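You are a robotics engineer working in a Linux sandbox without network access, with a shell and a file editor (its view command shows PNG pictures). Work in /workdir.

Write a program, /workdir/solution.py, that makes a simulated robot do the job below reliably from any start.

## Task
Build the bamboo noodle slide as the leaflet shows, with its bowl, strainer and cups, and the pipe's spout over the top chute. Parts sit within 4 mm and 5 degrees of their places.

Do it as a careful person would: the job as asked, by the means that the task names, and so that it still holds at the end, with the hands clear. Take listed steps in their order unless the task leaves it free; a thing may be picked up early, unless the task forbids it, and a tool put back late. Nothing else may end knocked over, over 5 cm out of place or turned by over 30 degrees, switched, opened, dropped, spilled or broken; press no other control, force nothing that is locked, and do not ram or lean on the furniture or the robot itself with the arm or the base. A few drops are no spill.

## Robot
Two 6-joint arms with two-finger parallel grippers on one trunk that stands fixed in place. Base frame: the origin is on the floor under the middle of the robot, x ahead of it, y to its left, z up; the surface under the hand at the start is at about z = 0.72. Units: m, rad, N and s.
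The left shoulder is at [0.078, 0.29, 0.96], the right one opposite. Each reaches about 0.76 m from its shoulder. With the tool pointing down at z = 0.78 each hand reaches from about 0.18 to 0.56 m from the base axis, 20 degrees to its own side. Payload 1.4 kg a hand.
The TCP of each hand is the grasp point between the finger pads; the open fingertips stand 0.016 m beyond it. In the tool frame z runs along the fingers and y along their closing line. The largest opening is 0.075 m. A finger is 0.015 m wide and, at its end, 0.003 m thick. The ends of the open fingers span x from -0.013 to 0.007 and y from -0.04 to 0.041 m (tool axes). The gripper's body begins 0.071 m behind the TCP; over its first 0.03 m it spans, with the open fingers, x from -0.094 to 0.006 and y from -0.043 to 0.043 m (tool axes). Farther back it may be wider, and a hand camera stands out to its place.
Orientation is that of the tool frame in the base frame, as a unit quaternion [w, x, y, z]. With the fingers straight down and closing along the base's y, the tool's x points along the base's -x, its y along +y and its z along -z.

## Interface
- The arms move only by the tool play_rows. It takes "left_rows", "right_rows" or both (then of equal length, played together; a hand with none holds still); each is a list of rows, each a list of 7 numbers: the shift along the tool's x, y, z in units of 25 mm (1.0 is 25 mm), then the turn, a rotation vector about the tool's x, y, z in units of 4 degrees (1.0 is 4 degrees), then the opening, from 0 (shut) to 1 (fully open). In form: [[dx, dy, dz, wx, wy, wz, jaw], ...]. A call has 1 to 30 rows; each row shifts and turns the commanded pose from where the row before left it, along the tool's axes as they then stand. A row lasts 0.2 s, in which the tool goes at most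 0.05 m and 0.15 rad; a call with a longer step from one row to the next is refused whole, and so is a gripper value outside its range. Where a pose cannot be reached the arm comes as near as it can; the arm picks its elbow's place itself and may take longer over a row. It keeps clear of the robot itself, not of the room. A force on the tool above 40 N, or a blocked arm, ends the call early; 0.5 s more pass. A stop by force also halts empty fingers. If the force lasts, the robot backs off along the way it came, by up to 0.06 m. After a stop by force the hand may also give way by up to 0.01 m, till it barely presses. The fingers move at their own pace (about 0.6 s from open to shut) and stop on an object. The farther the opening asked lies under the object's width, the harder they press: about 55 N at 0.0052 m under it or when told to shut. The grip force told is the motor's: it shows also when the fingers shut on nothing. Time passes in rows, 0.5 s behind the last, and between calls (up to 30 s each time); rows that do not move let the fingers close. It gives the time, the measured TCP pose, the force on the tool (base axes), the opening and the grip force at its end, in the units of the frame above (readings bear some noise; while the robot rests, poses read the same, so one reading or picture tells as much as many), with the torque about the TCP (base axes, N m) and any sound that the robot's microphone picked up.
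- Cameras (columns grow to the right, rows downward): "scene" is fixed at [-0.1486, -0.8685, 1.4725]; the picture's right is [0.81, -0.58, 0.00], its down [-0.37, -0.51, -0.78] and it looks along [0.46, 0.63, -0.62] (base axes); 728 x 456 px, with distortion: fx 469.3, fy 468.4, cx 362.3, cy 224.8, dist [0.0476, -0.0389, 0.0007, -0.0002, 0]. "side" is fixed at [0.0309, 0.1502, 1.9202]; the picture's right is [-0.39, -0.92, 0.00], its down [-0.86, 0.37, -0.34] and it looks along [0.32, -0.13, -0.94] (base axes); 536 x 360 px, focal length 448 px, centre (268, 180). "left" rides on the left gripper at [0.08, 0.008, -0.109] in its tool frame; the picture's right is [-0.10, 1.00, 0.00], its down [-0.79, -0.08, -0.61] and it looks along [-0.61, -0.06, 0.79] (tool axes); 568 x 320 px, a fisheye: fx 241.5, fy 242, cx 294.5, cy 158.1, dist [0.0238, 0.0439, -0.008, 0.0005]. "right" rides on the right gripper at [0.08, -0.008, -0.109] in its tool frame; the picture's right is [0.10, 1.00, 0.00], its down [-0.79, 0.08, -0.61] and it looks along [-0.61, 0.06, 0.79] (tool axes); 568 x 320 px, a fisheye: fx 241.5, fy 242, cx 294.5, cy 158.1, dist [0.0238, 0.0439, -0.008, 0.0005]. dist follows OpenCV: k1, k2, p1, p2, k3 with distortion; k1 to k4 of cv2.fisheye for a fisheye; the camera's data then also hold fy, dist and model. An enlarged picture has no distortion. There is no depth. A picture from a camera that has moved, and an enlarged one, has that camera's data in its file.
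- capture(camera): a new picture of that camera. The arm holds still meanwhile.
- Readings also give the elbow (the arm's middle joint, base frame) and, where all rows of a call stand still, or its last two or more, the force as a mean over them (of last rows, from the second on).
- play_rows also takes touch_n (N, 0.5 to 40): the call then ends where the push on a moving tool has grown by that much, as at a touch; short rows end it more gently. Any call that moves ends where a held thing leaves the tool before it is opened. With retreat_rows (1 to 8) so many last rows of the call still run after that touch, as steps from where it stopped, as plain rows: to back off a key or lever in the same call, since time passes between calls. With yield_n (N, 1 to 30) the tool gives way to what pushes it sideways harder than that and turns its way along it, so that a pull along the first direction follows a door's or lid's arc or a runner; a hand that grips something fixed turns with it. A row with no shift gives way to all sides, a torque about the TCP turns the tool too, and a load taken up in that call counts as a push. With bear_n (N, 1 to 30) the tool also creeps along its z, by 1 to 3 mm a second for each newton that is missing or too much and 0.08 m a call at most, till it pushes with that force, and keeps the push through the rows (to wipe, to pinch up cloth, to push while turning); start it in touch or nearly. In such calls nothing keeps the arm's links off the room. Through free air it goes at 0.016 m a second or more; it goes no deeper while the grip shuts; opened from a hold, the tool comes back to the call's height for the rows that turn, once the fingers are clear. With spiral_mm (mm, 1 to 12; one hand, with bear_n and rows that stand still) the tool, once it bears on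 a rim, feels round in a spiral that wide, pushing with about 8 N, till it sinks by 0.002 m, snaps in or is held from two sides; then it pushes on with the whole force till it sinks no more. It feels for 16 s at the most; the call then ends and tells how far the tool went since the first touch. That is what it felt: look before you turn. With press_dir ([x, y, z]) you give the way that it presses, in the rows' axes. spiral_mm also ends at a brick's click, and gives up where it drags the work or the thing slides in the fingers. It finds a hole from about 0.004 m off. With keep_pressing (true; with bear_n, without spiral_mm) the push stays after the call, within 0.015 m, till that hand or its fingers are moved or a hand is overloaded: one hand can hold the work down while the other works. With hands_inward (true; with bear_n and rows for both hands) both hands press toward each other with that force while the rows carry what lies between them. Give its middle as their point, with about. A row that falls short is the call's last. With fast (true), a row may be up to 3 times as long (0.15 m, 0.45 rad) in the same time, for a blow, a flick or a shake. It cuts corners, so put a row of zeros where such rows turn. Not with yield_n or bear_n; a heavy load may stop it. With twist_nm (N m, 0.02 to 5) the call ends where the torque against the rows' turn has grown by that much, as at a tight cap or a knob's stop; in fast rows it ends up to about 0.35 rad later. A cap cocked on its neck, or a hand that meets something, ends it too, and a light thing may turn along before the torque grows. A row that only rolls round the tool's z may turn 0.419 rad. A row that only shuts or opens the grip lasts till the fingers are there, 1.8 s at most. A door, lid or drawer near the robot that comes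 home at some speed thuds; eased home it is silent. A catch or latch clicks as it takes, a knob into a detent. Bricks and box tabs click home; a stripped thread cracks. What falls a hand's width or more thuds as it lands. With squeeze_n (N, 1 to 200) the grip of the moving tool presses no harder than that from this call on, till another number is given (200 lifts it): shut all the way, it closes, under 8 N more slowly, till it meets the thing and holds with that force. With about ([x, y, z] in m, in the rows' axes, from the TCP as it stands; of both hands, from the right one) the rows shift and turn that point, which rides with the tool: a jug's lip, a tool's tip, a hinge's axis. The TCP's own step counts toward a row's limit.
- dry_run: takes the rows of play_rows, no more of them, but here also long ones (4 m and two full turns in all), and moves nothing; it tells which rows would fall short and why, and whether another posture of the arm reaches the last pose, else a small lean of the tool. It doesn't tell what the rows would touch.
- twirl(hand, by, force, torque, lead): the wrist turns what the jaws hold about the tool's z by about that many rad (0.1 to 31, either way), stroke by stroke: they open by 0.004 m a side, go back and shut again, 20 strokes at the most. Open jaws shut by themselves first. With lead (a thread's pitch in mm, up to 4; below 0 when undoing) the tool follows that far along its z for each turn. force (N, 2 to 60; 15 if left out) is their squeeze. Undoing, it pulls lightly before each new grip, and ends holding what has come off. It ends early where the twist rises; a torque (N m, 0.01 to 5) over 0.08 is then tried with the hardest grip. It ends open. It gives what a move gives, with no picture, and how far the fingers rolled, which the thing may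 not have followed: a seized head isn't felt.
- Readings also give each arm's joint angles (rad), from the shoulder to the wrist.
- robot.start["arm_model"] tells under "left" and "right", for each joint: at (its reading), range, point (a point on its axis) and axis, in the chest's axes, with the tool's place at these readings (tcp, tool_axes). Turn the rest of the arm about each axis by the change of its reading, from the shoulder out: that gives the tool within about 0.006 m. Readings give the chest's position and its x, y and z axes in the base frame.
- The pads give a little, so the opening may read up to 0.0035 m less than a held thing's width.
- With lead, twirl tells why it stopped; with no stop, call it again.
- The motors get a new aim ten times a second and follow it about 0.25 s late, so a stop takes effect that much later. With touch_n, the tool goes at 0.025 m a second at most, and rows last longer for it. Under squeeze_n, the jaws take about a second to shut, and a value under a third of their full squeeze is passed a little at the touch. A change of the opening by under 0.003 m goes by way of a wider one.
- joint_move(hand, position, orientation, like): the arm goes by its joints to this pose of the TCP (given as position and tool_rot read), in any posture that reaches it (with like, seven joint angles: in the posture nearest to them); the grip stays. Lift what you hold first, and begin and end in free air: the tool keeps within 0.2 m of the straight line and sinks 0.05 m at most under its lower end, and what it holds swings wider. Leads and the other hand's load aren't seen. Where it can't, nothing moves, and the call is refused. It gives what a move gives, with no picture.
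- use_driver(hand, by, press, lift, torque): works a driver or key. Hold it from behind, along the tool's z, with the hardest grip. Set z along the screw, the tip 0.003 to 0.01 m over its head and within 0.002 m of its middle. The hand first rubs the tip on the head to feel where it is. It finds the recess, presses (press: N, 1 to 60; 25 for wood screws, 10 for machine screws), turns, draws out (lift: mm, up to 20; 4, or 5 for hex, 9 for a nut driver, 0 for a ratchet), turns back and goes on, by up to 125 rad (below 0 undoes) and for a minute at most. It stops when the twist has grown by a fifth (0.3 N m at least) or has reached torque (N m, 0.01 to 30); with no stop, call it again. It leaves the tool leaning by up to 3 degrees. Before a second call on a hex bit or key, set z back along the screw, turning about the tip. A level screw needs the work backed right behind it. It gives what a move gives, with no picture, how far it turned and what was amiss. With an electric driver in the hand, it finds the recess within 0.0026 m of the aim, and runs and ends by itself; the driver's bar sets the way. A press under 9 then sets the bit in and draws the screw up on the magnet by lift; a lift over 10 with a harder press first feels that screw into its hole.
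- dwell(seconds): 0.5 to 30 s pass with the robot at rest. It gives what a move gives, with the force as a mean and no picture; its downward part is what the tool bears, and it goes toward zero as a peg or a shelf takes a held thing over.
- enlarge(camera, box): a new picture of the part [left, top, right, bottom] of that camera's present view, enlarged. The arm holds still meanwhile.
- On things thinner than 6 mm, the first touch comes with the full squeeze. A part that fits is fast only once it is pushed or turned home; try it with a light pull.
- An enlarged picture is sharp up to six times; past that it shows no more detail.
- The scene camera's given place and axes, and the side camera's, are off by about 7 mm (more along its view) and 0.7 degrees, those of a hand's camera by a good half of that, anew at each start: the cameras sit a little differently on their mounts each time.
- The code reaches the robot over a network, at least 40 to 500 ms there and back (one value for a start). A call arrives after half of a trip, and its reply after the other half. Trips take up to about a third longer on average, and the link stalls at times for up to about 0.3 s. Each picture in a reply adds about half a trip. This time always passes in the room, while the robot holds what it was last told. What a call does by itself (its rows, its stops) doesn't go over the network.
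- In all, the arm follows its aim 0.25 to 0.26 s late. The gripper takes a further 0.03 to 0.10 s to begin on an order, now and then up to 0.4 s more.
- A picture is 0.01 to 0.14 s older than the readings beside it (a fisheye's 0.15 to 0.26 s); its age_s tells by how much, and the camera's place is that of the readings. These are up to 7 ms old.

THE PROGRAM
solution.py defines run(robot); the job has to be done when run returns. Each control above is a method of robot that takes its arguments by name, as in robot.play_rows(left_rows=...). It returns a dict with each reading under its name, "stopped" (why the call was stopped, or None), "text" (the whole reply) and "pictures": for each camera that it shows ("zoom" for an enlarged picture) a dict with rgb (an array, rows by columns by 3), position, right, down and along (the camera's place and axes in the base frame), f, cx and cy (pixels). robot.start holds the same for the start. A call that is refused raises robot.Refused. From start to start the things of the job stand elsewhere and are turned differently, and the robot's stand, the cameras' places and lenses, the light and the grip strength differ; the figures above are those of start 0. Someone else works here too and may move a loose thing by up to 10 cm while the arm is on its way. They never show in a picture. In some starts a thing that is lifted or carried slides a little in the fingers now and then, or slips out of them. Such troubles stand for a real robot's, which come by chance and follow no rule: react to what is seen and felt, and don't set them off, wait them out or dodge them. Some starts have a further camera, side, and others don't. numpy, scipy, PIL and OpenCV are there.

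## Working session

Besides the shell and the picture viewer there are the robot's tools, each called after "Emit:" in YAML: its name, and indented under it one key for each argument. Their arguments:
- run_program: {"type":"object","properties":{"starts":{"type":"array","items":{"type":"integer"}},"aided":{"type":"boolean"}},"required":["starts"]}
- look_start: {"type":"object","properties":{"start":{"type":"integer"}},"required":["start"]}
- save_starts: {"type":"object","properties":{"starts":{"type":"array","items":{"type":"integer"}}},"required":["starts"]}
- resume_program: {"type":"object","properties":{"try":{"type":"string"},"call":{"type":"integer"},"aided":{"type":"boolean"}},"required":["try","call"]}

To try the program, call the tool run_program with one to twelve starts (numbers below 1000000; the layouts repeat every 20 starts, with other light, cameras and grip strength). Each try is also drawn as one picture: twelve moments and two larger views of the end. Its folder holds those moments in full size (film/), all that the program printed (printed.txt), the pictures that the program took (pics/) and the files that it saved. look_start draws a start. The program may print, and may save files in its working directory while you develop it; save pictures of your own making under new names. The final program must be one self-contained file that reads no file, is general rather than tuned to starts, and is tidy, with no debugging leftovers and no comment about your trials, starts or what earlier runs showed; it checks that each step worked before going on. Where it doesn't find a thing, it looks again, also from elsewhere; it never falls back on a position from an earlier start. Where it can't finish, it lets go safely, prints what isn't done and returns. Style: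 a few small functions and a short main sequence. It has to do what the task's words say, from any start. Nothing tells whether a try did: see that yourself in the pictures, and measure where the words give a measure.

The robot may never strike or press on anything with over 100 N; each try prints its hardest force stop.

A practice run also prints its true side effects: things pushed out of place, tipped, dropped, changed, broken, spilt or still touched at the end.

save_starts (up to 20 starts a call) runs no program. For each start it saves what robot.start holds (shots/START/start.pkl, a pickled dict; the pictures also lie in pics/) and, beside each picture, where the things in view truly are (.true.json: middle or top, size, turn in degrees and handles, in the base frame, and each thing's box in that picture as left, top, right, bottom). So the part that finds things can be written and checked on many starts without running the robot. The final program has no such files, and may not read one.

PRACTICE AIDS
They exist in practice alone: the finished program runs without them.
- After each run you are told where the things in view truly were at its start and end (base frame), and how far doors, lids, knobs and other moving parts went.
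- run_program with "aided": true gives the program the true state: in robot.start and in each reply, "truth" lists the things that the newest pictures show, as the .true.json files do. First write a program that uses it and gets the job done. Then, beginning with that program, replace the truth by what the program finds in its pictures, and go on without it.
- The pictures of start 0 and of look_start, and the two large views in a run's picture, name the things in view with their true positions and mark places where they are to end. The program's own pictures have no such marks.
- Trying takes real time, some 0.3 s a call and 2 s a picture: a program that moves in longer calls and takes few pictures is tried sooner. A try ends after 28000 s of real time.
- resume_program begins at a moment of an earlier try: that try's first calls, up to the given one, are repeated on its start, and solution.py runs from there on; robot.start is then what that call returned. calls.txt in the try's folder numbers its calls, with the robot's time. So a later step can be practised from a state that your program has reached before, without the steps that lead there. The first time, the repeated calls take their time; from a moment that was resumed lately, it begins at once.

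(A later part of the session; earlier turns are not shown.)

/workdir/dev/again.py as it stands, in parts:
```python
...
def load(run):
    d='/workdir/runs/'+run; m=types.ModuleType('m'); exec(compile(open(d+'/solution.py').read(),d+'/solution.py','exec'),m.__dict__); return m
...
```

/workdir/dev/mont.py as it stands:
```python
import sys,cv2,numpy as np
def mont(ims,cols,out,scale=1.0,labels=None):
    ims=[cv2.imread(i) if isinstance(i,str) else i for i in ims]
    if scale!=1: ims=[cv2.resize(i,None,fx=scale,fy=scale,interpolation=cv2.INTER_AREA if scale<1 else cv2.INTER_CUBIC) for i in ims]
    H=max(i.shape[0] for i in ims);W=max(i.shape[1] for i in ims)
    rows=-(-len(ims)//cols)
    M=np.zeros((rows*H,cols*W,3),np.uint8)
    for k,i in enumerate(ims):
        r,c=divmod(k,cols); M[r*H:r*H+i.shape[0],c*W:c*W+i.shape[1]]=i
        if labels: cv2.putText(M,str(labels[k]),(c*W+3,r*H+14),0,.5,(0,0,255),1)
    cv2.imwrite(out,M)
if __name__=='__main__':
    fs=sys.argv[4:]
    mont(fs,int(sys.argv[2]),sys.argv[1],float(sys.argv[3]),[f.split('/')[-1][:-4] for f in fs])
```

```bash
cd /workdir; cat src/pd_job.py dev/rec.py dev/build.sh dev/sum.sh dev/snap.py dev/again.py
```

```text
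# ---------------------------------------------------------------- the job

class Seat:
    """Where a part belongs on the base."""

    def __init__(self, bench, kind, name, offset):
        self.bench, self.kind, self.name, self.offset = bench, kind, name, offset

    @property
    def pose(self):
        return self.bench.base.pose @ self.offset

    @property
    def thing(self):
        """The part that is in the seat, or nearly."""
        return next((thing for thing in self.bench.known(self.kind) if norm(misfit(thing, self.pose)[:3]) < 0.03), None)

    @property
    def filled(self):
        return not self.bench.base.lost and self.thing is not None and sits(self.thing, self.pose)


def leaflet_steps(bench):
    """The seats, in the leaflet's order."""
    deck = DECKS["base"][2]
    seats = [Seat(bench, kind, f"a {kind}", spot(xy, deck)) for kind in ("cup", "bowl") for xy in RINGS[kind]]
    seats.append(Seat(bench, "strainer", "the strainer", seats[-1].offset @ shift(z=STRAINER_SEAT)))
    for colour in "red", "yellow", "blue":
        a, b = np.array(SOCKETS[colour])
        chute = spot((a + b) / 2, deck + LENGTHS[colour]) @ turn(2, np.arctan2(*(b - a)[::-1])) @ spot((-np.mean(CHUTE_FEET), 0))
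        seats += [*(Seat(bench, colour, f"a {colour} post", spot(xy, deck)) for xy in (a, b)),
                  Seat(bench, "chute", f"the chute on the {colour} posts", chute)]
    return [*seats, Seat(bench, "pipe", "the pipe", spot(SOCKETS["pipe"][0], deck))]


def fill(bench, seats, seat, variety):
    """Takes a part to a seat, or makes a move that prepares for it."""
    placed = [other.thing for other in seats]
    loose = [thing for thing in bench.known() if thing.kind in WIDTHS and thing not in placed]
    things = [seat.thing] if seat.thing else [thing for thing in loose if thing.kind == seat.kind]
    move = best_move(bench, things, shift(z=max(-2 * PRESSES[seat.kind], 0)) @ seat.pose, loose, variety)
    if move.cost > HOPELESS:
        raise Setback(f"no hand can bring {seat.name}")
    note("move", move.thing, move.arm.hand, move.cost, unframe(move.grasp), move.goal is None)
    for arm in bench.arms.values():
        if arm is not move.arm:
            park(bench, arm)
    pick(bench, move.arm, move.thing, move.grasp)
    if move.goal is None:
        insert(bench, move.arm, seat)
    else:
        set_down(bench, move.arm, move.goal[None])


def empty_hands(bench):
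    """Sets down what a hand still holds, and takes note of what it has lost."""
    for arm in bench.arms.values():
        thing = arm.held
        if thing and arm.opening == 0:
            arm.grip(0)
        if thing and arm.gap > EMPTY:
            arm.glide(shift(z=0.025) @ arm.pose, 0.004)
            spots = free_spots(bench, Room(bench), thing)
            try:
                set_down(bench, arm, spots)
            finally:
                if arm.held:
                    set_down(bench, arm, arm.origin[None])
        elif thing:
            arm.held, thing.lost = None, True
            thing.put(arm.origin, ROUGH)
        if arm.opening == 0:
            withdraw(arm, min(arm.gap + 0.018, FULL_GAP))


def inspect(bench, seats):
    """Looks the finished slide over, with the hands clear of it."""
    for arm in bench.arms.values():
        park(bench, arm)
    things, points = [seat.thing for seat in seats], cloud_of([seat.thing for seat in seats], 0.03)[1:]
    for thing in things:
        thing.loosen(spread_of(1, 1, 0.7, 0.7))
    views = {name: bench.picture(name, points) for name in bench.cameras}
    for name, view in views.items():
        bench.learn(name, view, [bench.base, *things])
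    for arm in bench.arms.values():
        if find_spout(bench, things[-1]):
            break
        spout = apply(things[-1].pose, MESHES["spout"].cloud(0.02))
        travel(bench, arm, viewpoint(bench, arm, spout, np.ones(len(spout)), ABOVE_ALL)[0], ABOVE_ALL)
        find_spout(bench, things[-1])
        park(bench, arm, ABOVE_ALL)
    for seat, thing in zip(seats, things):
        share = evidence(views.values(), thing, [other for other in bench.known() if other is not thing])
        note("final", thing, share, misfit(thing, seat.pose))
        if share < GONE or not seat.filled:
            raise Setback(f"{seat.name} is out of place")


def build(bench, seats):
    """Takes stock and works on the first seat that is not filled, again and again, till all are or one will not be."""
    moves, setbacks, seat = collections.Counter(), collections.Counter(), None
    while moves[seat] < 16 and setbacks[seat] < 6:
        try:
            empty_hands(bench)
            take_stock(bench)
            seat = next((seat for seat in seats if not seat.filled), None)
            if seat is None:
                return inspect(bench, seats)
            moves[seat] += 1
            fill(bench, seats, seat, 0.5 * setbacks[seat])
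        except Setback as reason:
            print("Setback:", reason)
            note("SETBACK", reason)
            setbacks[seat] += 1


def main(robot):
    bench = Bench(robot)
    seats = leaflet_steps(bench)
    with contextlib.suppress(Setback):
        for arm in bench.arms.values():
            arm.travel([arm.joints() - [0, 0.25, 0, 0, 0, 0], PARKED])
    build(bench, seats)
    with contextlib.suppress(Setback):
        empty_hands(bench)
        for arm in bench.arms.values():
            park(bench, arm)
    missing = [seat.name for seat in seats if not seat.filled]
    print("Not in place: " + ", ".join(missing) if missing else "The slide is built.")




import pickle, time, traceback
class Recorder:
    def __init__(self, robot): self.robot, self.start, self.Refused, self.log = robot, robot.start, robot.Refused, [('start', {}, robot.start)]
    def __getattr__(self, name):
        def call(**k):
            try: r = getattr(self.robot, name)(**k)
            except self.Refused as e: self.log.append((name, k, str(e))); raise
            self.log.append((name, k, r)); return r
        return call
NOTES, REC = [], []
def _show(a):
    if isinstance(a, Thing): return a.kind
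    if isinstance(a, np.ndarray) and a.dtype == complex: return str(a.real.round().astype(int))
    if isinstance(a, np.ndarray) and a.shape == (6,): return '[%.1f %.1f %.1f | %.1f %.1f %.1f]' % (*(a[:3] * 1e3), *np.degrees(a[3:]))
    if isinstance(a, np.ndarray): return str(a.round(3 if abs(a).max() < 1 else 1))
    return '%.3g' % a if isinstance(a, (float, np.floating)) else str(a)
def note(*a):
    log = REC[0].log if REC else []
    NOTES.append('%d %.0fs ' % (len(log) - 1, next((r['time'] for _, _, r in log[::-1] if isinstance(r, dict) and 'time' in r), 0)) + ' '.join(map(_show, a)))
_learn = Bench.learn
def _traced(self, name, view, things):
    shares = _learn(self, name, view, things)
    note('   see', name, *('%s %.2f' % (getattr(t, 'kind', 'hand'), v) for t, v in shares.items()))
    return shares
Bench.learn = _traced
def run(robot):
    rec = Recorder(robot); REC[:] = [rec]; NOTES.clear()
    import os; open('t0.txt','w').write(os.getcwd())
    try: main(rec)
    except Exception: note(traceback.format_exc()); print(traceback.format_exc()[-400:])
    finally: pickle.dump(rec.log, open('log.pkl', 'wb')); open('notes.txt', 'w').write('\n'.join(NOTES) + '\n')
#!/bin/bash
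cd /workdir; export LC_ALL=C; cat src/p?_*.py "$@" > solution.py; python -c "import solution" && wc -l solution.py
#!/bin/bash
for d in /workdir/runs/$1_*; do echo "== $d $(stat -c %y $d/t0.txt | cut -c12-19) $(stat -c %y $d/notes.txt | cut -c12-19)"; grep -E "move|SETBACK|Trace|Error|stirred" $d/notes.txt | awk '{if($3=="move") printf "%s:%s%s%s(%.1f) ", $1,substr($4,1,3),toupper(substr($5,1,1)),($NF=="True"?"":">"),$6; else if($3=="stirred") printf "~%s ", $7; else print "\n   " $0}'; echo; done
"""replays runs and stores every learn(): prior state, so that it can be looked at or refitted -> /tmp/snap/RUN.pkl"""
from again import *
import os,copy
os.makedirs('/tmp/snap',exist_ok=True)
def state(m,bench):
    B=bench
    key=lambda c: None if c is None else c.hand if hasattr(c,'hand') else 'base'
    th=lambda t:dict(lost=t.lost,anchor=t.anchor,offset=getattr(t,'offset',None),carrier=key(t.carrier))
    return copy.deepcopy(dict(x=B.belief.x,P=B.belief.P.astype('f4'),things=[th(t) for t in B.things],cameras={n:th(t) for n,t in B.cameras.items()},
        arms={h:dict(held=None if a.held is None else B.things.index(a.held),**{k:getattr(a,k) for k in('origin','opening','sense','flank','reading','command','gap','told','force')}) for h,a in B.arms.items()},
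        table=B.table and B.table.points,safe=B.safe and B.safe.points))
def restore(m,robot,s):
    B=m.Bench(robot); B.belief.x,B.belief.P=s['x'].copy(),s['P'].astype(float); car=lambda k:None if k is None else B.base if k=='base' else B.arms[k]
    for t,d in [*zip(B.things,s['things']),*((B.cameras[n],d) for n,d in s['cameras'].items())]: t.__dict__.update(d,carrier=car(d['carrier']))
    for h,d in s['arms'].items(): B.arms[h].__dict__.update(d,held=None if d['held'] is None else B.things[d['held']])
    B.table,B.safe=(None if s[k] is None else m.Delaunay(s[k]) for k in('table','safe')); return B
if __name__=='__main__':
  for run in sys.argv[1:]:
    S=[]
    def patch(m,r):
        learn=m._learn
        def traced(self,name,view,things):
            s=dict(state(m,self),i=r.i,name=name,pic=next(k for k in range(r.i,-1,-1) if isinstance(r.log[k][2],dict) and any(p is view.picture for p in r.log[k][2].get('pictures',{}).values())),which=[self.things.index(t) if t in self.things else t.hand for t in things])
            out=learn(self,name,view,things); s['shares']=[out.get(t) for t in things]; s['after']=[t.pose for t in things]; S.append(s); return out
        m.Bench.learn=traced
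    t=time.time()
    try: again(run,99999,patch)
    except AssertionError as e: print('diverged',e)
    pickle.dump(S,open('/tmp/snap/%s.pkl'%run,'wb')); print(run,len(S),S[-1]['i'],time.time()-t,flush=True)
"""again(run, n): replays a run with its own solution.py up to (not incl.) call n; gives module, bench, frames' locals, log."""
import pickle, sys, types, numpy as np, cv2, time
from mont import mont
np.set_printoptions(precision=4,suppress=True,linewidth=190)
class Replay:
    class Refused(Exception): pass
    def __init__(s,d,n): s.log=pickle.load(open(d+'/log.pkl','rb')); s.start=s.log[0][2]; s.i=0; s.n=n
    def __getattr__(s,name):
        if name.startswith('__'): raise AttributeError
        def call(**k):
            if s.i+1>=min(s.n,len(s.log)): raise EOFError
            s.i+=1
            n,kk,r=s.log[s.i]; assert n==name,(s.i,n,name)
            if isinstance(r,str): raise s.Refused(r)
            return r
        return call
def load(run):
    d='/workdir/runs/'+run; m=types.ModuleType('m'); exec(compile(open(d+'/solution.py').read(),d+'/solution.py','exec'),m.__dict__); return m
def again(run,n,patch=None):
    m=load(run); r=Replay('/workdir/runs/'+run,n); m.note=lambda *a:None; loc={}
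    if patch: patch(m,r)
    try: m.main(r)
    except EOFError:
        tb=sys.exc_info()[2]
        while tb: loc.update(tb.tb_frame.f_locals); tb=tb.tb_next
    return m,loc.get('bench'),loc,r
def truth(r,i=None):
    for k in range(r.i if i is None else i,-1,-1):
        x=r.log[k][2]
        if isinstance(x,dict) and 'truth' in x: return x['truth']['things'] if isinstance(x['truth'],dict) else x['truth']
def overlay(m,view,solids,k=1,n=None):
    im=cv2.resize(view.picture['rgb'][:,:,::-1],None,fx=k,fy=k,interpolation=cv2.INTER_CUBIC); sk=m.Sketch(view,solids)
    for i in range(n or len(solids)):
        p,_,s=sk.edges(i,3000)
        for u in view.project(m.apply(solids[i].pose,p)): cv2.circle(im,tuple(np.round((u+.5)*k-.5).astype(int)),int(k>=3),(255,0,255),-1)
    return im
```

```bash
cd /workdir; ps aux | grep snap.py | head; cat /tmp/s1.log /tmp/s2.log | tail -20; ls -la /tmp/snap; cat dev/t50.py dev/t33.py; grep -v " see " runs/015_start27/notes.txt | sed -n '/^3[6-9][0-9] /,$p' | head -70
```

```text
agent     8488  0.0  0.0   4320  2640 ?        S    20:47   0:00 grep snap.py
Setback: the cup is not where it was
Setback: the yellow does not go into its seat
Setback: the yellow does not go into its seat
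The slide is built.
015_start21 416 682 220.7955720424652
Setback: the yellow does not go into its seat
Setback: the yellow did not stay where it was put
The slide is built.
015_start26 359 581 199.24671149253845
Setback: the red does not go into its seat
Setback: the red sits badly in the hand
Setback: the red does not go into its seat
The slide is built.
015_start54 382 640 331.16542172431946
total 202968
drwxr-xr-x  2 agent agent     4096 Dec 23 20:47 .
drwxrwxrwt 14 root  root      4096 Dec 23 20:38 ..
-rw-r--r--  1 agent agent 75032738 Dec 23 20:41 015_start21.pkl
-rw-r--r--  1 agent agent 65009001 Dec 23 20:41 015_start26.pkl
-rw-r--r--  1 agent agent 67782543 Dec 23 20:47 015_start54.pkl
"""true slides in the hand: change of the true centre in the told tool frame from call to call"""
from again import *
import glob,os,re
from scipy.spatial.transform import Rotation as R
NAME=dict(red='red',yellow='yellow',blue='tall',pipe='pipe',cup='cup',bowl='bowl',strainer='strainer',chute='chute')
for d in sorted(sum((glob.glob('/workdir/runs/'+b+'_*') for b in sys.argv[1:]),[])):
    L=pickle.load(open(d+'/log.pkl','rb')); out=[]; n=0
    for line in open(d+'/notes.txt'):
        w=line.split()
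        if len(w)>3 and w[2]=='move': kind,h=w[3],w[4]
        if len(w)>2 and w[2]=='gap':
            i=int(w[0]); prev=None; n+=1; rel0=None
            for k in range(i,len(L)):
                nm,a,x=L[k]
                if nm!='play_rows' or isinstance(x,str): continue
                if x[h+'_grip_force']<20: break
                tr=x['truth']['things'] if isinstance(x['truth'],dict) else x['truth']; p=np.array(x[h+'_position']); Q=R.from_quat(np.roll(x[h+'_tool_rot'],-1))
                c=[t for t in tr if NAME[kind] in t['name']]
                if not c: continue
                t=min(c,key=lambda t:np.linalg.norm(t['centre']-(p if prev is None else p+Q.apply(prev))))
                rel=Q.inv().apply(t['centre']-p)
                if np.linalg.norm(rel)>.15: continue
                if prev is not None and .04>np.linalg.norm(rel-prev)>(.0045 if len(a[h+'_rows'])<15 else .008): out.append('%d:%s+%d %s tilt%d>%d gap%.1f'%(k,kind,k-i,(Q.apply(rel-prev)*1e3).round().astype(int),tilt,t['tilt'],x[h+'_finger_gap']*1e3))
                prev=rel; tilt=t['tilt']
    print(os.path.basename(d),n,'; '.join(out))
"""run hand a b name: commanded vs read joints per call"""
from again import *
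m=load(sys.argv[1]); r=Replay('/workdir/runs/'+sys.argv[1],9999); h=sys.argv[2]; a,b=int(sys.argv[3]),int(sys.argv[4])
from scipy.spatial.transform import Rotation as R
def pose(p,q): T=m.shift(*p); T[:3,:3]=R.from_quat(np.roll(q,-1)).as_matrix(); return T
C=pose(r.start[h+'_position'],r.start[h+'_tool_rot']); prev=None
for i,(n,k,x) in enumerate(r.log):
    if i>b: break
    if isinstance(x,str): continue
    if n=='joint_move' and k['hand']==h: C=pose(k['position'],k['orientation'])
    if n=='play_rows' and h+'_rows' in k:
        for row in k[h+'_rows']: C=C@m.frame(np.array(row[:6])*m.ROW_UNITS)
        if i>=a:
            q=np.delete(x[h+'_joint angles'],2); c=m.inverse(h,C)
            tr=[t for t in truth(r,i) if sys.argv[5] in t['name'] and np.linalg.norm(np.array(t['centre'])-x[h+'_position'])<.14]
            print(i,len(k[h+'_rows']),'q',q,'dq',((q-prev)*1e3).round().astype(int) if prev is not None else '','lead',((c-q)*1e3).round().astype(int),'F',x[h+'_contact_force'],x[h+'_position'],*[(t['centre'],t['tilt']) for t in tr])
        prev=np.delete(x[h+'_joint angles'],2)
362 650s at grasp [-0.6 0.4 0.8 | -0.2 -0.0 -0.4]
363 651s gap 0.0227
365 654s in hand blue 1 0.786 0.786
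365 654s slid [-0.1 0.8 -0.7 | -1.8 -2.9 -2.7]
367 661s in hand blue 1 0.816 0.816
367 661s slid [-0.7 0.1 -0.1 | -0.0 -1.5 0.0]
370 667s set blue [-0.9 -0.7 0.4 | -0.1 0.2 0.0] [-0.7 -0.9  3.8]
373 670s released blue [-2.1 -2.8 0.6 | 1.6 -3.6 0.0]
377 670s stock 0 chute 0.27
377 670s stock 0 yellow 0.23
377 670s sought 0 chute True
377 670s sought 0 yellow True
382 691s sought 1 chute [0.547 0.272 0.72 ]
382 691s move blue right 2.09 [-2.8 2.2 138.9 | 44.7 129.9 -18.1] True
388 708s at grasp [2.8 0.2 -0.6 | 0.1 0.4 0.1]
389 709s gap 0.0227
391 712s in hand blue 11 0.384 0.46
391 712s slid [-4.6 -0.3 -1.3 | -1.3 -0.3 -2.8]
393 719s in hand blue 41 0.372 0.372
393 719s slid [-0.5 -0.6 2.1 | -3.5 0.6 -3.6]
395 723s SETBACK the blue or the base does not show where it should be
400 734s in hand blue 9 0.457 0.491
400 734s slid [1.1 -0.5 -2.1 | -1.3 0.4 -1.2]
403 741s set blue [8.2 -14.4 20.3 | -2.9 -1.5 0.0] [-0.8 -2.2 11.3]
406 745s released blue [-0.8 0.4 1.0 | -0.1 0.0 -0.0]
410 745s stock 0 chute 0.27
410 745s stock 0 yellow 0.302
410 745s move blue right 2.6 [-5.1 4.4 143.5 | 47.2 127.7 -19.7] True
416 759s at grasp [2.6 1.8 0.8 | -0.3 0.2 0.5]
417 760s gap 0.0227
419 763s in hand blue 1 0.751 0.751
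419 763s slid [-0.8 1.3 -0.2 | -0.3 0.4 0.2]
422 771s in hand blue 1 0.737 0.737
423 771s slid [0.3 -0.0 -0.6 | -0.1 -0.4 0.1]
425 775s ran up blue [-0.8 -1.2 25.1 | -0.2 -0.1 0.0]
426 779s lowered blue [-1.0 -0.3 -1.3 | -0.2 -0.1 0.0] [2.7 0.  4.8]
427 779s seen down blue [-0.9 0.4 -1.2 | -0.1 -0.1 0.0]
430 783s released blue [0.1 -0.2 -1.7 | -1.1 -1.1 -0.0]
434 783s stock 0 chute 0.347
434 783s stock 0 yellow 0.104
434 783s sought 0 yellow [ 0.24  -0.002  0.732]
434 783s SETBACK no hand can bring a yellow post
438 783s stock 0 chute 0.31
438 783s stock 0 yellow 0.34
438 783s SETBACK no hand can bring a yellow post
442 783s stock 0 chute 0.348
442 783s stock 0 yellow 0.379
442 783s SETBACK no hand can bring a yellow post
446 783s stock 0 chute 0.371
446 783s stock 0 yellow 0.376
446 783s SETBACK no hand can bring a yellow post
450 783s stock 0 chute 0.352
450 783s stock 0 yellow 0.34
450 783s stock 0 red 0.306
450 783s SETBACK no hand can bring a yellow post
454 783s stock 0 chute 0.313
454 783s stock 0 yellow 0.366
454 783s SETBACK no hand can bring a yellow post
```

```bash
cd /workdir; grep -v " see " runs/015_start27/notes.txt | awk '$1>=268 && $1<=362' | cut -c1-150; cd dev; OMP_NUM_THREADS=1 python t50.py 015 013 014 2>&1 | cut -c1-400
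```

```text
269 503s at grasp [1.9 0.9 -0.3 | -0.1 0.5 -0.2]
270 504s gap 0.0227
272 507s in hand yellow 1 0.733 0.733
272 507s slid [1.4 1.6 -0.2 | -0.0 -0.3 0.1]
274 512s in hand yellow 5 0.576 0.576
275 512s slid [0.1 0.2 0.1 | 0.1 0.3 0.1]
278 516s ran up yellow [-1.7 1.1 27.2 | 0.3 -0.1 -0.0]
280 519s ran up yellow [-1.2 -0.3 22.5 | -0.1 -0.1 -0.0]
281 523s lowered yellow [-1.4 0.5 -0.9 | 0.0 -0.0 0.0] [0.5 1.2 3.7]
282 523s seen down yellow [0.0 -0.5 -0.5 | -0.7 -0.2 0.0]
285 527s released yellow [-0.2 0.3 -0.6 | -0.2 -0.2 0.0]
289 527s stock 0 chute 0.312
289 527s stock 0 bowl 0.373
289 527s move chute right 2.76 [23.6 -0.5 40.5 | 151.5 -7.0 -66.9] True
295 544s at grasp [1.2 -0.1 -0.7 | -0.3 -0.0 -0.0]
296 545s gap 0.0437
298 548s in hand chute 4 0.599 0.599
298 548s slid [-0.6 1.1 -0.1 | -0.0 -0.1 -0.4]
300 554s in hand chute 9 0.488 0.488
302 554s slid [-0.1 0.2 0.2 | 0.0 0.0 -0.2]
306 558s ran up chute [1.6 2.0 20.8 | 0.9 -0.0 0.4]
308 561s ran up chute [0.9 2.5 15.6 | 0.6 0.2 -0.1]
310 564s ran up chute [1.1 2.7 17.4 | 0.5 -0.2 -0.1]
312 567s ran up chute [1.3 0.3 20.0 | 0.1 0.1 -0.0]
313 570s lowered chute [0.9 0.5 -1.4 | -0.3 0.2 -0.1] [0.5 0.7 4.5]
314 570s seen down chute [0.7 0.3 -1.0 | -1.1 0.3 -0.3]
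317 574s released chute [1.9 -0.2 -0.1 | -0.1 -0.1 -0.6]
321 574s stock 0 chute 0.287
321 574s stock 0 yellow 0.309
321 574s move blue right 4.19 [-2.2 0.9 136.1 | 21.6 105.9 -15.8] True
327 598s at grasp [1.7 0.1 -1.1 | -0.2 0.1 -0.1]
328 598s gap 0.0227
330 601s in hand blue 1 0.699 0.699
330 601s slid [0.2 -1.4 -0.7 | 0.7 -1.6 0.6]
333 610s in hand blue 2 0.63 0.63
335 610s slid [0.3 -0.4 -0.6 | 0.7 1.4 0.5]
339 613s ran up blue [-2.1 -0.4 22.3 | 0.0 0.1 -0.0]
343 617s ran up blue [-0.4 -1.6 20.0 | -0.2 -0.4 0.0]
344 621s lowered blue [-1.1 -0.3 -0.5 | -0.2 -0.5 -0.0] [-0.1  1.6  2.7]
347 621s seen down blue [-0.2 -0.2 -0.3 | -0.3 -0.8 -0.0]
352 626s released blue [0.3 -0.3 -0.3 | -0.2 -0.1 -0.0]
356 626s stock 0 chute 0.307
356 626s stock 0 yellow 0.295
356 626s stock 0 red 0.349
356 626s move blue right 7.04 [0.0 -0.3 129.0 | 119.2 -102.4 32.3] False
362 650s at grasp [-0.6 0.4 0.8 | -0.2 -0.0 -0.4]
013_start2 15 38:cup+3 [ 1 -4  2] tilt1>0 gap48.5; 63:cup+3 [10 -2  3] tilt2>3 gap49.2; 135:red+3 [  1 -11   0] tilt1>1 gap22.4; 175:chute+3 [-10  -1   7] tilt2>11 gap43.9; 197:yellow+1 [ 0  0 -5] tilt1>1 gap22.4; 246:chute+3 [ 5  8 -2] tilt2>2 gap44.9; 287:blue+3 [ 0 -9 -1] tilt1>1 gap22.8; 310:blue+3 [ 0 -9  1] tilt1>1 gap22.4; 339:chute+3 [-3  8 -4] tilt12>3 gap39.3; 363:pipe+4 [ 4 -2 -1] tilt1
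013_start3 15 37:cup+3 [ 6 -4  4] tilt2>1 gap48.3; 59:cup+3 [-10   5  -1] tilt1>2 gap48.6; 170:chute+3 [-2  7 -3] tilt2>1 gap44.6; 240:chute+3 [ 1 12 -4] tilt2>1 gap44.8; 362:blue+3 [-8  4 -7] tilt1>3 gap22.7
014_start23 2 82:cup+3 [-9  4 -1] tilt1>2 gap48.8
014_start24 16 59:cup+3 [8 3 3] tilt2>2 gap49.6; 289:blue+3 [-2 -8  6] tilt2>4 gap22.6; 336:chute+5 [-3 -4 -2] tilt1>1 gap40.2; 377:pipe+3 [-3 -7  3] tilt1>20 gap22.6
014_start34 22 39:cup+3 [ 3 -2  4] tilt1>4 gap49.3; 288:red+3 [-5  5 -4] tilt90>3 gap22.6; 351:yellow+3 [2 8 3] tilt1>1 gap22.6; 406:blue+3 [0 7 4] tilt2>18 gap22.6
014_start35 15 38:cup+3 [ 7 12  5] tilt2>3 gap49.5; 57:cup+3 [-7 15  1] tilt1>1 gap50.4; 77:bowl+3 [ 7 -6 -7] tilt3>5 gap4.6; 80:bowl+6 [-3  4  0] tilt3>2 gap4.6; 107:strainer+3 [  2 -12 -19] tilt3>10 gap10.3; 110:strainer+6 [-2  4  1] tilt1>0 gap10.3; 128:red+3 [ 1 -7 -9] tilt2>1 gap22.7; 151:red+5 [8 1 8] tilt2>1 gap22.4; 172:red+3 [  0 -20  -9] tilt1>1 gap22.4; 215:yellow+3 [  3 -11   6] tilt2>
015_start20 13 53:cup+3 [  8 -10  -7] tilt0>4 gap49.8; 111:bowl+3 [11 -2  3] tilt3>30 gap4.9; 112:bowl+4 [ 7  0 10] tilt30>2 gap4.9; 138:strainer+3 [ -4 -14   0] tilt2>1 gap10.6; 162:red+3 [  6 -27  -7] tilt0>2 gap22.4; 187:red+3 [-8 -7 -4] tilt0>0 gap22.4; 313:yellow+3 [  3 -15   0] tilt1>1 gap22.4; 337:yellow+3 [ -1 -24   1] tilt0>0 gap22.4; 396:blue+3 [ -7 -13 -11] tilt0>6 gap22.4; 397:blue+4 [
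015_start21 18 51:cup+3 [ 2 -8  4] tilt1>2 gap49.3; 77:cup+3 [12  9 11] tilt0>9 gap49.3; 236:chute+3 [ 7  8 -2] tilt0>1 gap44.8; 449:yellow+3 [12  5 -2] tilt1>1 gap22.7; 519:blue+3 [-2  8 -2] tilt1>3 gap22.4; 578:chute+3 [ -2   6 -11] tilt14>2 gap37.5
015_start26 16 63:cup+3 [-9  6  3] tilt1>1 gap49.1; 114:bowl+3 [-17  -1   7] tilt3>30 gap4.7; 115:bowl+4 [ 0 -4 -8] tilt30>1 gap4.7; 170:red+3 [-8 12  4] tilt0>7 gap22.6; 196:red+3 [5 5 6] tilt1>7 gap22.2; 307:yellow+63 [ -2 -14  -4] tilt12>8 gap22.6; 330:yellow+3 [-9  1  3] tilt0>4 gap22.6; 355:yellow+3 [-2 14 -7] tilt1>1 gap22.6; 409:blue+3 [-1 16  5] tilt0>13 gap22.6; 445:blue+4 [ 0 -1 -5] tilt
015_start27 15 332:blue+4 [-3 -3 -8] tilt1>1 gap22.7; 336:blue+8 [1 5 1] tilt1>0 gap22.7; 366:blue+3 [-7  9 -1] tilt0>6 gap22.7; 390:blue+1 [ -1   1 -17] tilt1>0 gap22.4; 398:blue+9 [ 0  9 -1] tilt1>1 gap22.4; 403:blue+14 [-1 -8  1] tilt2>5 gap22.4; 420:blue+3 [-8 -3  2] tilt0>3 gap22.7
015_start28 19 124:cup+3 [ 4 -8  6] tilt2>1 gap49.9; 204:red+3 [-4  9 -1] tilt1>13 gap22.9; 403:blue+3 [-2  5  9] tilt0>23 gap22.6; 416:blue+16 [-5 -1  1] tilt1>3 gap22.6; 542:pipe+5 [-3  8  5] tilt0>31 gap22.9; 584:pipe+5 [-1 -3 -8] tilt0>1 gap22.9
015_start29 19 38:cup+3 [-12  -6  -1] tilt1>1 gap49.5; 68:cup+3 [  8 -14   6] tilt0>4 gap48.8; 240:red+3 [ 7 -8  6] tilt0>1 gap22.6; 306:chute+3 [ 2 11 -4] tilt1>1 gap44.1; 573:yellow+3 [-13   5  -9] tilt1>2 gap22.6; 599:chute+3 [ 7 13 -1] tilt0>0 gap44.5; 671:blue+3 [13  8 -9] tilt1>27 gap22.6; 672:blue+4 [2 1 6] tilt27>2 gap22.6; 725:chute+3 [5 6 6] tilt1>4 gap42.5; 726:chute+4 [-1  3  4] tilt4>
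015_start36 15 59:cup+3 [ 8 -4  3] tilt1>1 gap49.1; 87:cup+3 [-8  0  3] tilt0>3 gap48.6; 129:bowl+1 [-1 -1 -5] tilt3>4 gap4.4; 131:bowl+3 [  3 -13  -1] tilt4>0 gap4.4; 180:red+3 [  4 -22 -12] tilt1>0 gap22.4; 207:red+3 [ 13  -3 -14] tilt0>30 gap22.4; 287:yellow+3 [  6 -12  -3] tilt1>1 gap22.7; 449:pipe+6 [-9 -1 10] tilt0>45 gap22.7
015_start38 19 61:cup+3 [20 15  0] tilt0>3 gap50.0; 85:cup+3 [18 -2  3] tilt0>2 gap49.6; 179:red+3 [ 2 10  6] tilt1>6 gap22.6; 254:red+3 [-5 -9  4] tilt1>1 gap22.4; 308:chute+3 [ 0 15 -2] tilt0>1 gap43.9; 468:chute+3 [-5 11 -3] tilt0>5 gap44.8; 470:chute+5 [-4 -4 -3] tilt5>1 gap44.8; 514:blue+3 [-5  1 -8] tilt0>49 gap22.6; 515:blue+4 [-8 -2 -5] tilt49>0 gap22.6; 538:blue+3 [  1 -12   3] tilt0>1 ga
015_start43 17 59:cup+3 [ 8 -3  3] tilt0>3 gap50.0; 85:cup+3 [-12   4  -1] tilt0>2 gap49.0; 209:chute+3 [-3  7 -4] tilt1>1 gap44.3; 290:chute+3 [-2  8 -3] tilt0>8 gap44.9; 404:chute+3 [-4 13  3] tilt0>2 gap43.8; 427:chute+3 [-3  5  7] tilt1>0 gap40.9
015_start54 18 185:red+3 [-8  5 -3] tilt90>11 gap22.6; 263:red+3 [-7  5 -4] tilt90>12 gap22.6; 527:chute+3 [-4  6 12] tilt1>30 gap43.7; 528:chute+4 [-1 -1 -6] tilt30>1 gap43.7
```

```bash
cd /workdir; grep -v " see " runs/015_start27/notes.txt | awk '$1>=150 && $1<=268' | cut -c1-150 | grep -v -E "ran up|slid|in hand|gap|seen down|at grasp"; cd dev; cat > t51.py <<'E'
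from again import *
L=pickle.load(open('/workdir/runs/'+sys.argv[1]+'/log.pkl','rb')); a,b=int(sys.argv[2]),int(sys.argv[3])
for i in range(a,b):
    n,k,x=L[i]
    if isinstance(x,str): print(i,n,x); continue
    tr=x['truth']['things'] if isinstance(x['truth'],dict) else x['truth']
    print(i,n,len(k.get('left_rows',k.get('right_rows',[]))),x.get('time'),x.get('stopped'),x.get('left_finger_gap'),x.get('right_finger_gap'),[ (t['name'],t['centre'],t['tilt']) for t in tr if sys.argv[4] in t['name']])
    if x.get('stopped'): print(x['text'][:700])
E
python t51.py 015_start27 168 182 chute | cut -c1-420
```

```text
155 316s lowered red [2.5 1.7 13.1 | -0.1 0.1 -0.0] [-1.2  2.7  8.2]
157 323s stirred red [3.1 1.3 2.1 | 0.0 -1.1 0.0] [-4.3  2.1  2.2]
161 328s released red [0.4 -0.2 -0.4 | 0.3 -0.4 0.0]
165 328s stock 0 bowl 0.396
165 328s move red right 1.76 [-0.4 -0.9 39.8 | 91.7 -143.2 9.3] True
181 360s lowered red [0.3 1.3 0.6 | -0.1 -0.2 0.0] [ 0.1 -0.5  4.4]
185 364s released red [-0.5 -1.2 0.8 | -0.4 0.9 0.0]
189 364s move chute left 2.16 [-30.6 0.2 46.6 | 4.8 138.8 10.2] True
199 391s SETBACK the left arm was stopped: stopped in row 10 (left hand): the held thing left the tool; the commanded pose is now the measured one
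206 396s sought 0 chute [0.547 0.271 0.72 ]
206 396s move chute left 2.12 [-38.3 0.3 46.7 | 6.1 146.2 15.4] True
209 405s SETBACK the chute is not where it was
213 405s stock 0 bowl 0.309
213 405s sought 0 chute [0.551 0.271 0.72 ]
213 405s move chute left 2.28 [-41.2 0.4 46.6 | 6.6 149.7 18.6] True
230 442s lowered chute [1.2 1.0 0.4 | 0.1 -0.0 0.2] [-0.2 -0.1  3. ]
234 446s released chute [-0.3 -1.1 0.1 | 0.0 -0.2 -0.2]
238 446s stock 0 chute 0.392
238 446s stock 0 bowl 0.366
238 446s stock 0 cup 0.374
238 446s move yellow right 1.63 [-2.7 -0.3 88.1 | -6.9 143.2 2.3] True
255 482s lowered yellow [-0.3 0.8 -0.3 | -0.6 -0.4 0.0] [1.8 0.4 5.1]
259 486s released yellow [0.6 0.2 -0.4 | 0.2 -0.2 -0.0]
263 486s stock 0 chute 0.34
263 486s move yellow right 2.27 [-2.9 3.5 87.7 | 56.1 119.4 -26.5] True
168 play_rows 13 338.8 None 0.0395 0.0392 [('bamboo chute', [0.505, 0.158, 0.748], 0), ('bamboo chute', [0.549, 0.235, 0.748], 0), ('bamboo chute', [0.452, 0.391, 0.748], 0)]
169 capture 0 None None None None [('bamboo chute', [0.505, 0.158, 0.748], 0), ('bamboo chute', [0.549, 0.235, 0.748], 0), ('bamboo chute', [0.452, 0.391, 0.748], 0)]
170 play_rows 12 342.0 None 0.0395 0.0392 [('bamboo chute', [0.505, 0.158, 0.748], 0), ('bamboo chute', [0.549, 0.235, 0.748], 0), ('bamboo chute', [0.452, 0.391, 0.748], 0)]
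171 capture 0 None None None None [('bamboo chute', [0.505, 0.158, 0.748], 0), ('bamboo chute', [0.549, 0.235, 0.748], 0), ('bamboo chute', [0.452, 0.391, 0.748], 0)]
172 play_rows 7 344.1 None 0.0395 0.0392 [('bamboo chute', [0.505, 0.158, 0.748], 0), ('bamboo chute', [0.549, 0.235, 0.748], 0), ('bamboo chute', [0.452, 0.391, 0.748], 0)]
173 play_rows 1 345.1 None 0.0395 0.0227 [('bamboo chute', [0.505, 0.158, 0.748], 0), ('bamboo chute', [0.549, 0.235, 0.748], 0), ('bamboo chute', [0.452, 0.391, 0.748], 0)]
174 play_rows 10 347.8 None 0.0395 0.0227 [('bamboo chute', [0.505, 0.158, 0.748], 0), ('bamboo chute', [0.549, 0.235, 0.748], 0), ('bamboo chute', [0.452, 0.391, 0.748], 0)]
175 capture 0 None None None None [('bamboo chute', [0.505, 0.158, 0.748], 0), ('bamboo chute', [0.549, 0.235, 0.748], 0), ('bamboo chute', [0.452, 0.391, 0.748], 0)]
176 play_rows 21 352.9 None 0.0395 0.0227 [('bamboo chute', [0.505, 0.158, 0.748], 0), ('bamboo chute', [0.549, 0.235, 0.748], 0), ('bamboo chute', [0.452, 0.391, 0.748], 0)]
177 capture 0 None None None None [('bamboo chute', [0.505, 0.158, 0.748], 0), ('bamboo chute', [0.549, 0.235, 0.748], 0), ('bamboo chute', [0.452, 0.391, 0.748], 0)]
178 play_rows 11 356.0 None 0.0395 0.0227 [('bamboo chute', [0.505, 0.158, 0.748], 0), ('bamboo chute', [0.549, 0.235, 0.748], 0), ('bamboo chute', [0.452, 0.391, 0.748], 0)]
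179 capture 0 None None None None [('bamboo chute', [0.505, 0.158, 0.748], 0), ('bamboo chute', [0.549, 0.235, 0.748], 0), ('bamboo chute', [0.452, 0.391, 0.748], 0)]
180 enlarge 0 None None None None [('bamboo chute', [0.505, 0.158, 0.748], 0), ('bamboo chute', [0.549, 0.235, 0.748], 0), ('bamboo chute', [0.452, 0.391, 0.748], 0)]
181 play_rows 15 360.0 None 0.0395 0.0227 [('bamboo chute', [0.505, 0.158, 0.748], 0), ('bamboo chute', [0.549, 0.235, 0.748], 0), ('bamboo chute', [0.452, 0.391, 0.748], 0)]
```

```bash
cd /workdir/dev; python t51.py 015_start27 195 203 chute | cut -c1-420 | sed 's/bamboo chute/c/g'; python t51.py 015_start27 386 392 tall | cut -c1-300;  python - <<'E'
import pickle
L=pickle.load(open('/workdir/runs/015_start27/log.pkl','rb'))
for t in (L[202][2]['truth']['things'] if isinstance(L[202][2]['truth'],dict) else L[202][2]['truth']):
    if 'chute' in t['name']: print(t)
print(L[199][2]['text'])
E
ls ../runs/015_start27 | head -20
```

```text
195 capture 0 None None None None [('c', [0.505, 0.158, 0.748], 0), ('c', [0.549, 0.235, 0.748], 0), ('c', [0.452, 0.391, 0.748], 0)]
196 play_rows 7 385.9 None 0.0616 0.0386 [('c', [0.505, 0.158, 0.748], 0), ('c', [0.549, 0.235, 0.748], 0), ('c', [0.452, 0.391, 0.748], 0)]
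197 play_rows 1 387.4 None 0.0445 0.0386 [('c', [0.505, 0.158, 0.748], 0), ('c', [0.55, 0.234, 0.749], 1), ('c', [0.452, 0.391, 0.748], 0)]
198 play_rows 11 390.0 stopped in row 10 (left hand): the held thing left the tool; the commanded pose is now the measured one 0.0 0.0386 [('c', [0.505, 0.158, 0.748], 0), ('c', [0.548, 0.28, 0.74], 82), ('c', [0.452, 0.391, 0.748], 0)]
time: 390.0
left_position: [0.522, 0.2356, 0.8063]
left_tool_rot: [0.363, 0.047, 0.93, 0.043]
left_contact_force: [0.1, -0.2, 0.6]
left_wrist_torque: [0.01, 0.06, -0.03]
left_finger_gap: 0.0
left_grip_force: 43.4
left_joint angles: [0.199, 0.543, 0.0, 2.025, -0.155, 1.751, 0.03]
left_elbow: [0.213, 0.269, 1.1859]
right_position: [0.2987, -0.2906, 1.0871]
right_tool_rot: [0.235, -0.268, 0.934, 0.029]
right_contact_force: [-1.2, 0.1, 0.2]
right_wrist_torque: [-0.03, -0.03, 0.03]
right_finger_gap: 0.0386
right_grip_force: 0.0
right_joint angles: [0.005, -0.3, 0.0, 1.663, 1.333, 1.391, -0.513]
right_elbow: [0.0021, -0.2999, 1.2119]
left joints allow a turn about the tool's z of: [2.094, -2.094]

199 joint_move 0 390.8 None 0.0 0.0386 [('c', [0.505, 0.158, 0.748], 0), ('c', [0.548, 0.28, 0.74], 82), ('c', [0.452, 0.391, 0.748], 0)]
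200 play_rows 1 391.6 None 0.0 0.0386 [('c', [0.505, 0.158, 0.748], 0), ('c', [0.548, 0.28, 0.74], 82), ('c', [0.452, 0.391, 0.748], 0)]
201 play_rows 1 392.6 None 0.0179 0.0386 [('c', [0.505, 0.158, 0.748], 0), ('c', [0.548, 0.28, 0.74], 82), ('c', [0.452, 0.391, 0.748], 0)]
202 play_rows 11 395.5 None 0.0179 0.0386 [('c', [0.505, 0.158, 0.748], 0), ('c', [0.548, 0.28, 0.74], 82), ('c', [0.452, 0.391, 0.748], 0)]
386 play_rows 13 705.6 None 0.0608 0.0386 [('tall blue banded post', [0.64, 0.004, 0.816], 0), ('tall blue banded post', [0.38, -0.028, 0.798], 0)]
387 capture 0 None None None None [('tall blue banded post', [0.64, 0.004, 0.816], 0), ('tall blue banded post', [0.38, -0.028, 0.798], 0)]
388 play_rows 7 707.8 None 0.0608 0.0386 [('tall blue banded post', [0.64, 0.004, 0.816], 0), ('tall blue banded post', [0.38, -0.028, 0.798], 0)]
389 play_rows 1 708.8 None 0.0608 0.0227 [('tall blue banded post', [0.64, 0.004, 0.816], 0), ('tall blue banded post', [0.378, -0.028, 0.798], 1)]
390 play_rows 11 711.6 None 0.0608 0.0224 [('tall blue banded post', [0.64, 0.004, 0.816], 0), ('tall blue banded post', [0.378, -0.027, 0.822], 0)]
391 capture 0 None None None None [('tall blue banded post', [0.64, 0.004, 0.816], 0), ('tall blue banded post', [0.378, -0.027, 0.822], 0)]
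{'name': 'bamboo chute', 'centre': [0.505, 0.158, 0.748], 'size': [0.25, 0.046, 0.057], 'yaw': 178.0, 'tilt': 0, 'foot_top_z': [0.72, 0.777]}
{'name': 'bamboo chute', 'centre': [0.548, 0.28, 0.74], 'size': [0.25, 0.046, 0.057], 'yaw': 1.0, 'tilt': 82, 'foot_top_z': [0.712, 0.769]}
{'name': 'bamboo chute', 'centre': [0.452, 0.391, 0.748], 'size': [0.25, 0.046, 0.057], 'yaw': 37.0, 'tilt': 0, 'foot_top_z': [0.72, 0.777]}
time: 390.8
left_position: [0.5221, 0.2356, 0.8062]
left_tool_rot: [0.363, 0.048, 0.93, 0.042]
left_contact_force: [0.3, -0.7, 0.6]
left_wrist_torque: [0.01, -0.02, -0.02]
left_finger_gap: 0.0
left_grip_force: 42.5
left_joint angles: [0.199, 0.543, 0.0, 2.025, -0.157, 1.749, 0.03]
left_elbow: [0.213, 0.269, 1.1859]
right_position: [0.2988, -0.2906, 1.0871]
right_tool_rot: [0.235, -0.268, 0.934, 0.029]
right_contact_force: [-0.4, -0.3, 0.0]
right_wrist_torque: [0.0, -0.02, 0.02]
right_finger_gap: 0.0386
right_grip_force: 0.0
right_joint angles: [0.005, -0.3, 0.0, 1.663, 1.333, 1.391, -0.513]
right_elbow: [0.0021, -0.2999, 1.2119]
chest position: [0.0001, 0.0001, 0.96]
chest axes: [[1.0, 0.0, 0.0], [0.0, 1.0, 0.0], [0.0, 0.0, 1.0]]
calls.txt
film
film.png
log.pkl
notes.txt
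pics
printed.txt
solution.py
t0.txt
```

```bash
cd /workdir; cat /tmp/s1.log /tmp/s2.log | grep 015_; grep -v " see " runs/015_start20/notes.txt | tail -22 | cut -c1-150; cat runs/015_start*/notes.txt | grep " stock " | awk '{print $5, $6}' | sort | awk '{a[$1]=a[$1]" "$2} END{for(k in a) print k, substr(a[k],1,420)}'
```

```text
015_start21 416 682 220.7955720424652
015_start27 290 454 429.35227847099304
015_start26 359 581 199.24671149253845
015_start54 382 640 331.16542172431946
417 753s at grasp [2.0 2.4 1.5 | -0.4 0.3 0.4]
418 754s gap 0.0228
420 757s in hand blue 10 0.467 0.467
420 757s slid [-0.7 1.3 -0.6 | 0.2 -0.4 -0.5]
422 763s in hand blue 9 0.496 0.496
422 763s slid [-0.3 0.3 0.4 | -0.1 -0.4 0.1]
426 766s ran up blue [-0.0 -0.3 26.2 | -0.4 0.2 -0.0]
427 770s lowered blue [-0.1 1.1 0.2 | -0.2 0.3 0.0] [1.2 0.1 4.7]
430 770s seen down blue [-0.7 -0.5 0.1 | -0.6 0.4 -0.0]
433 775s released blue [-0.2 0.3 0.5 | 0.0 0.3 0.0]
437 775s move chute right 3.48 [-23.5 0.0 50.0 | -0.1 -157.5 0.7] True
438 782s SETBACK the right arm has no free way
442 782s move chute right 3.62 [-28.1 -0.0 50.2 | 0.3 -154.1 -2.0] True
443 791s SETBACK the right arm has no free way
447 791s move chute right 3.61 [-28.0 0.0 50.4 | -0.1 -154.3 0.9] True
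448 801s SETBACK the right arm has no free way
452 801s move chute right 4.4 [-29.7 -0.0 50.6 | 0.1 -154.3 -0.5] True
453 810s SETBACK the right arm has no free way
457 810s move chute right 3.92 [-27.4 0.0 50.1 | -0.3 -154.8 2.0] True
458 819s SETBACK the right arm has no free way
462 819s move chute right 3.62 [-25.6 -0.0 50.0 | 0.2 -155.3 -1.6] True
463 828s SETBACK the right arm has no free way
chute  0.27 0.27 0.287 0.307 0.31 0.312 0.313 0.34 0.347 0.348 0.352 0.371 0.392
red  0.241 0.298 0.306 0.312 0.323 0.323 0.341 0.344 0.348 0.349 0.352 0.353 0.354 0.357 0.368 0.391
yellow  0.104 0.23 0.287 0.295 0.302 0.309 0.324 0.34 0.34 0.357 0.366 0.376 0.379 0.381
holder  0.247 0.254 0.275 0.277 0.303 0.322 0.352
cup  0.334 0.34 0.365 0.374 0.387 0.391 0.395 0.396 0.397 0.397 0.398 0.4
bowl  0.309 0.366 0.373 0.38 0.386 0.396
```

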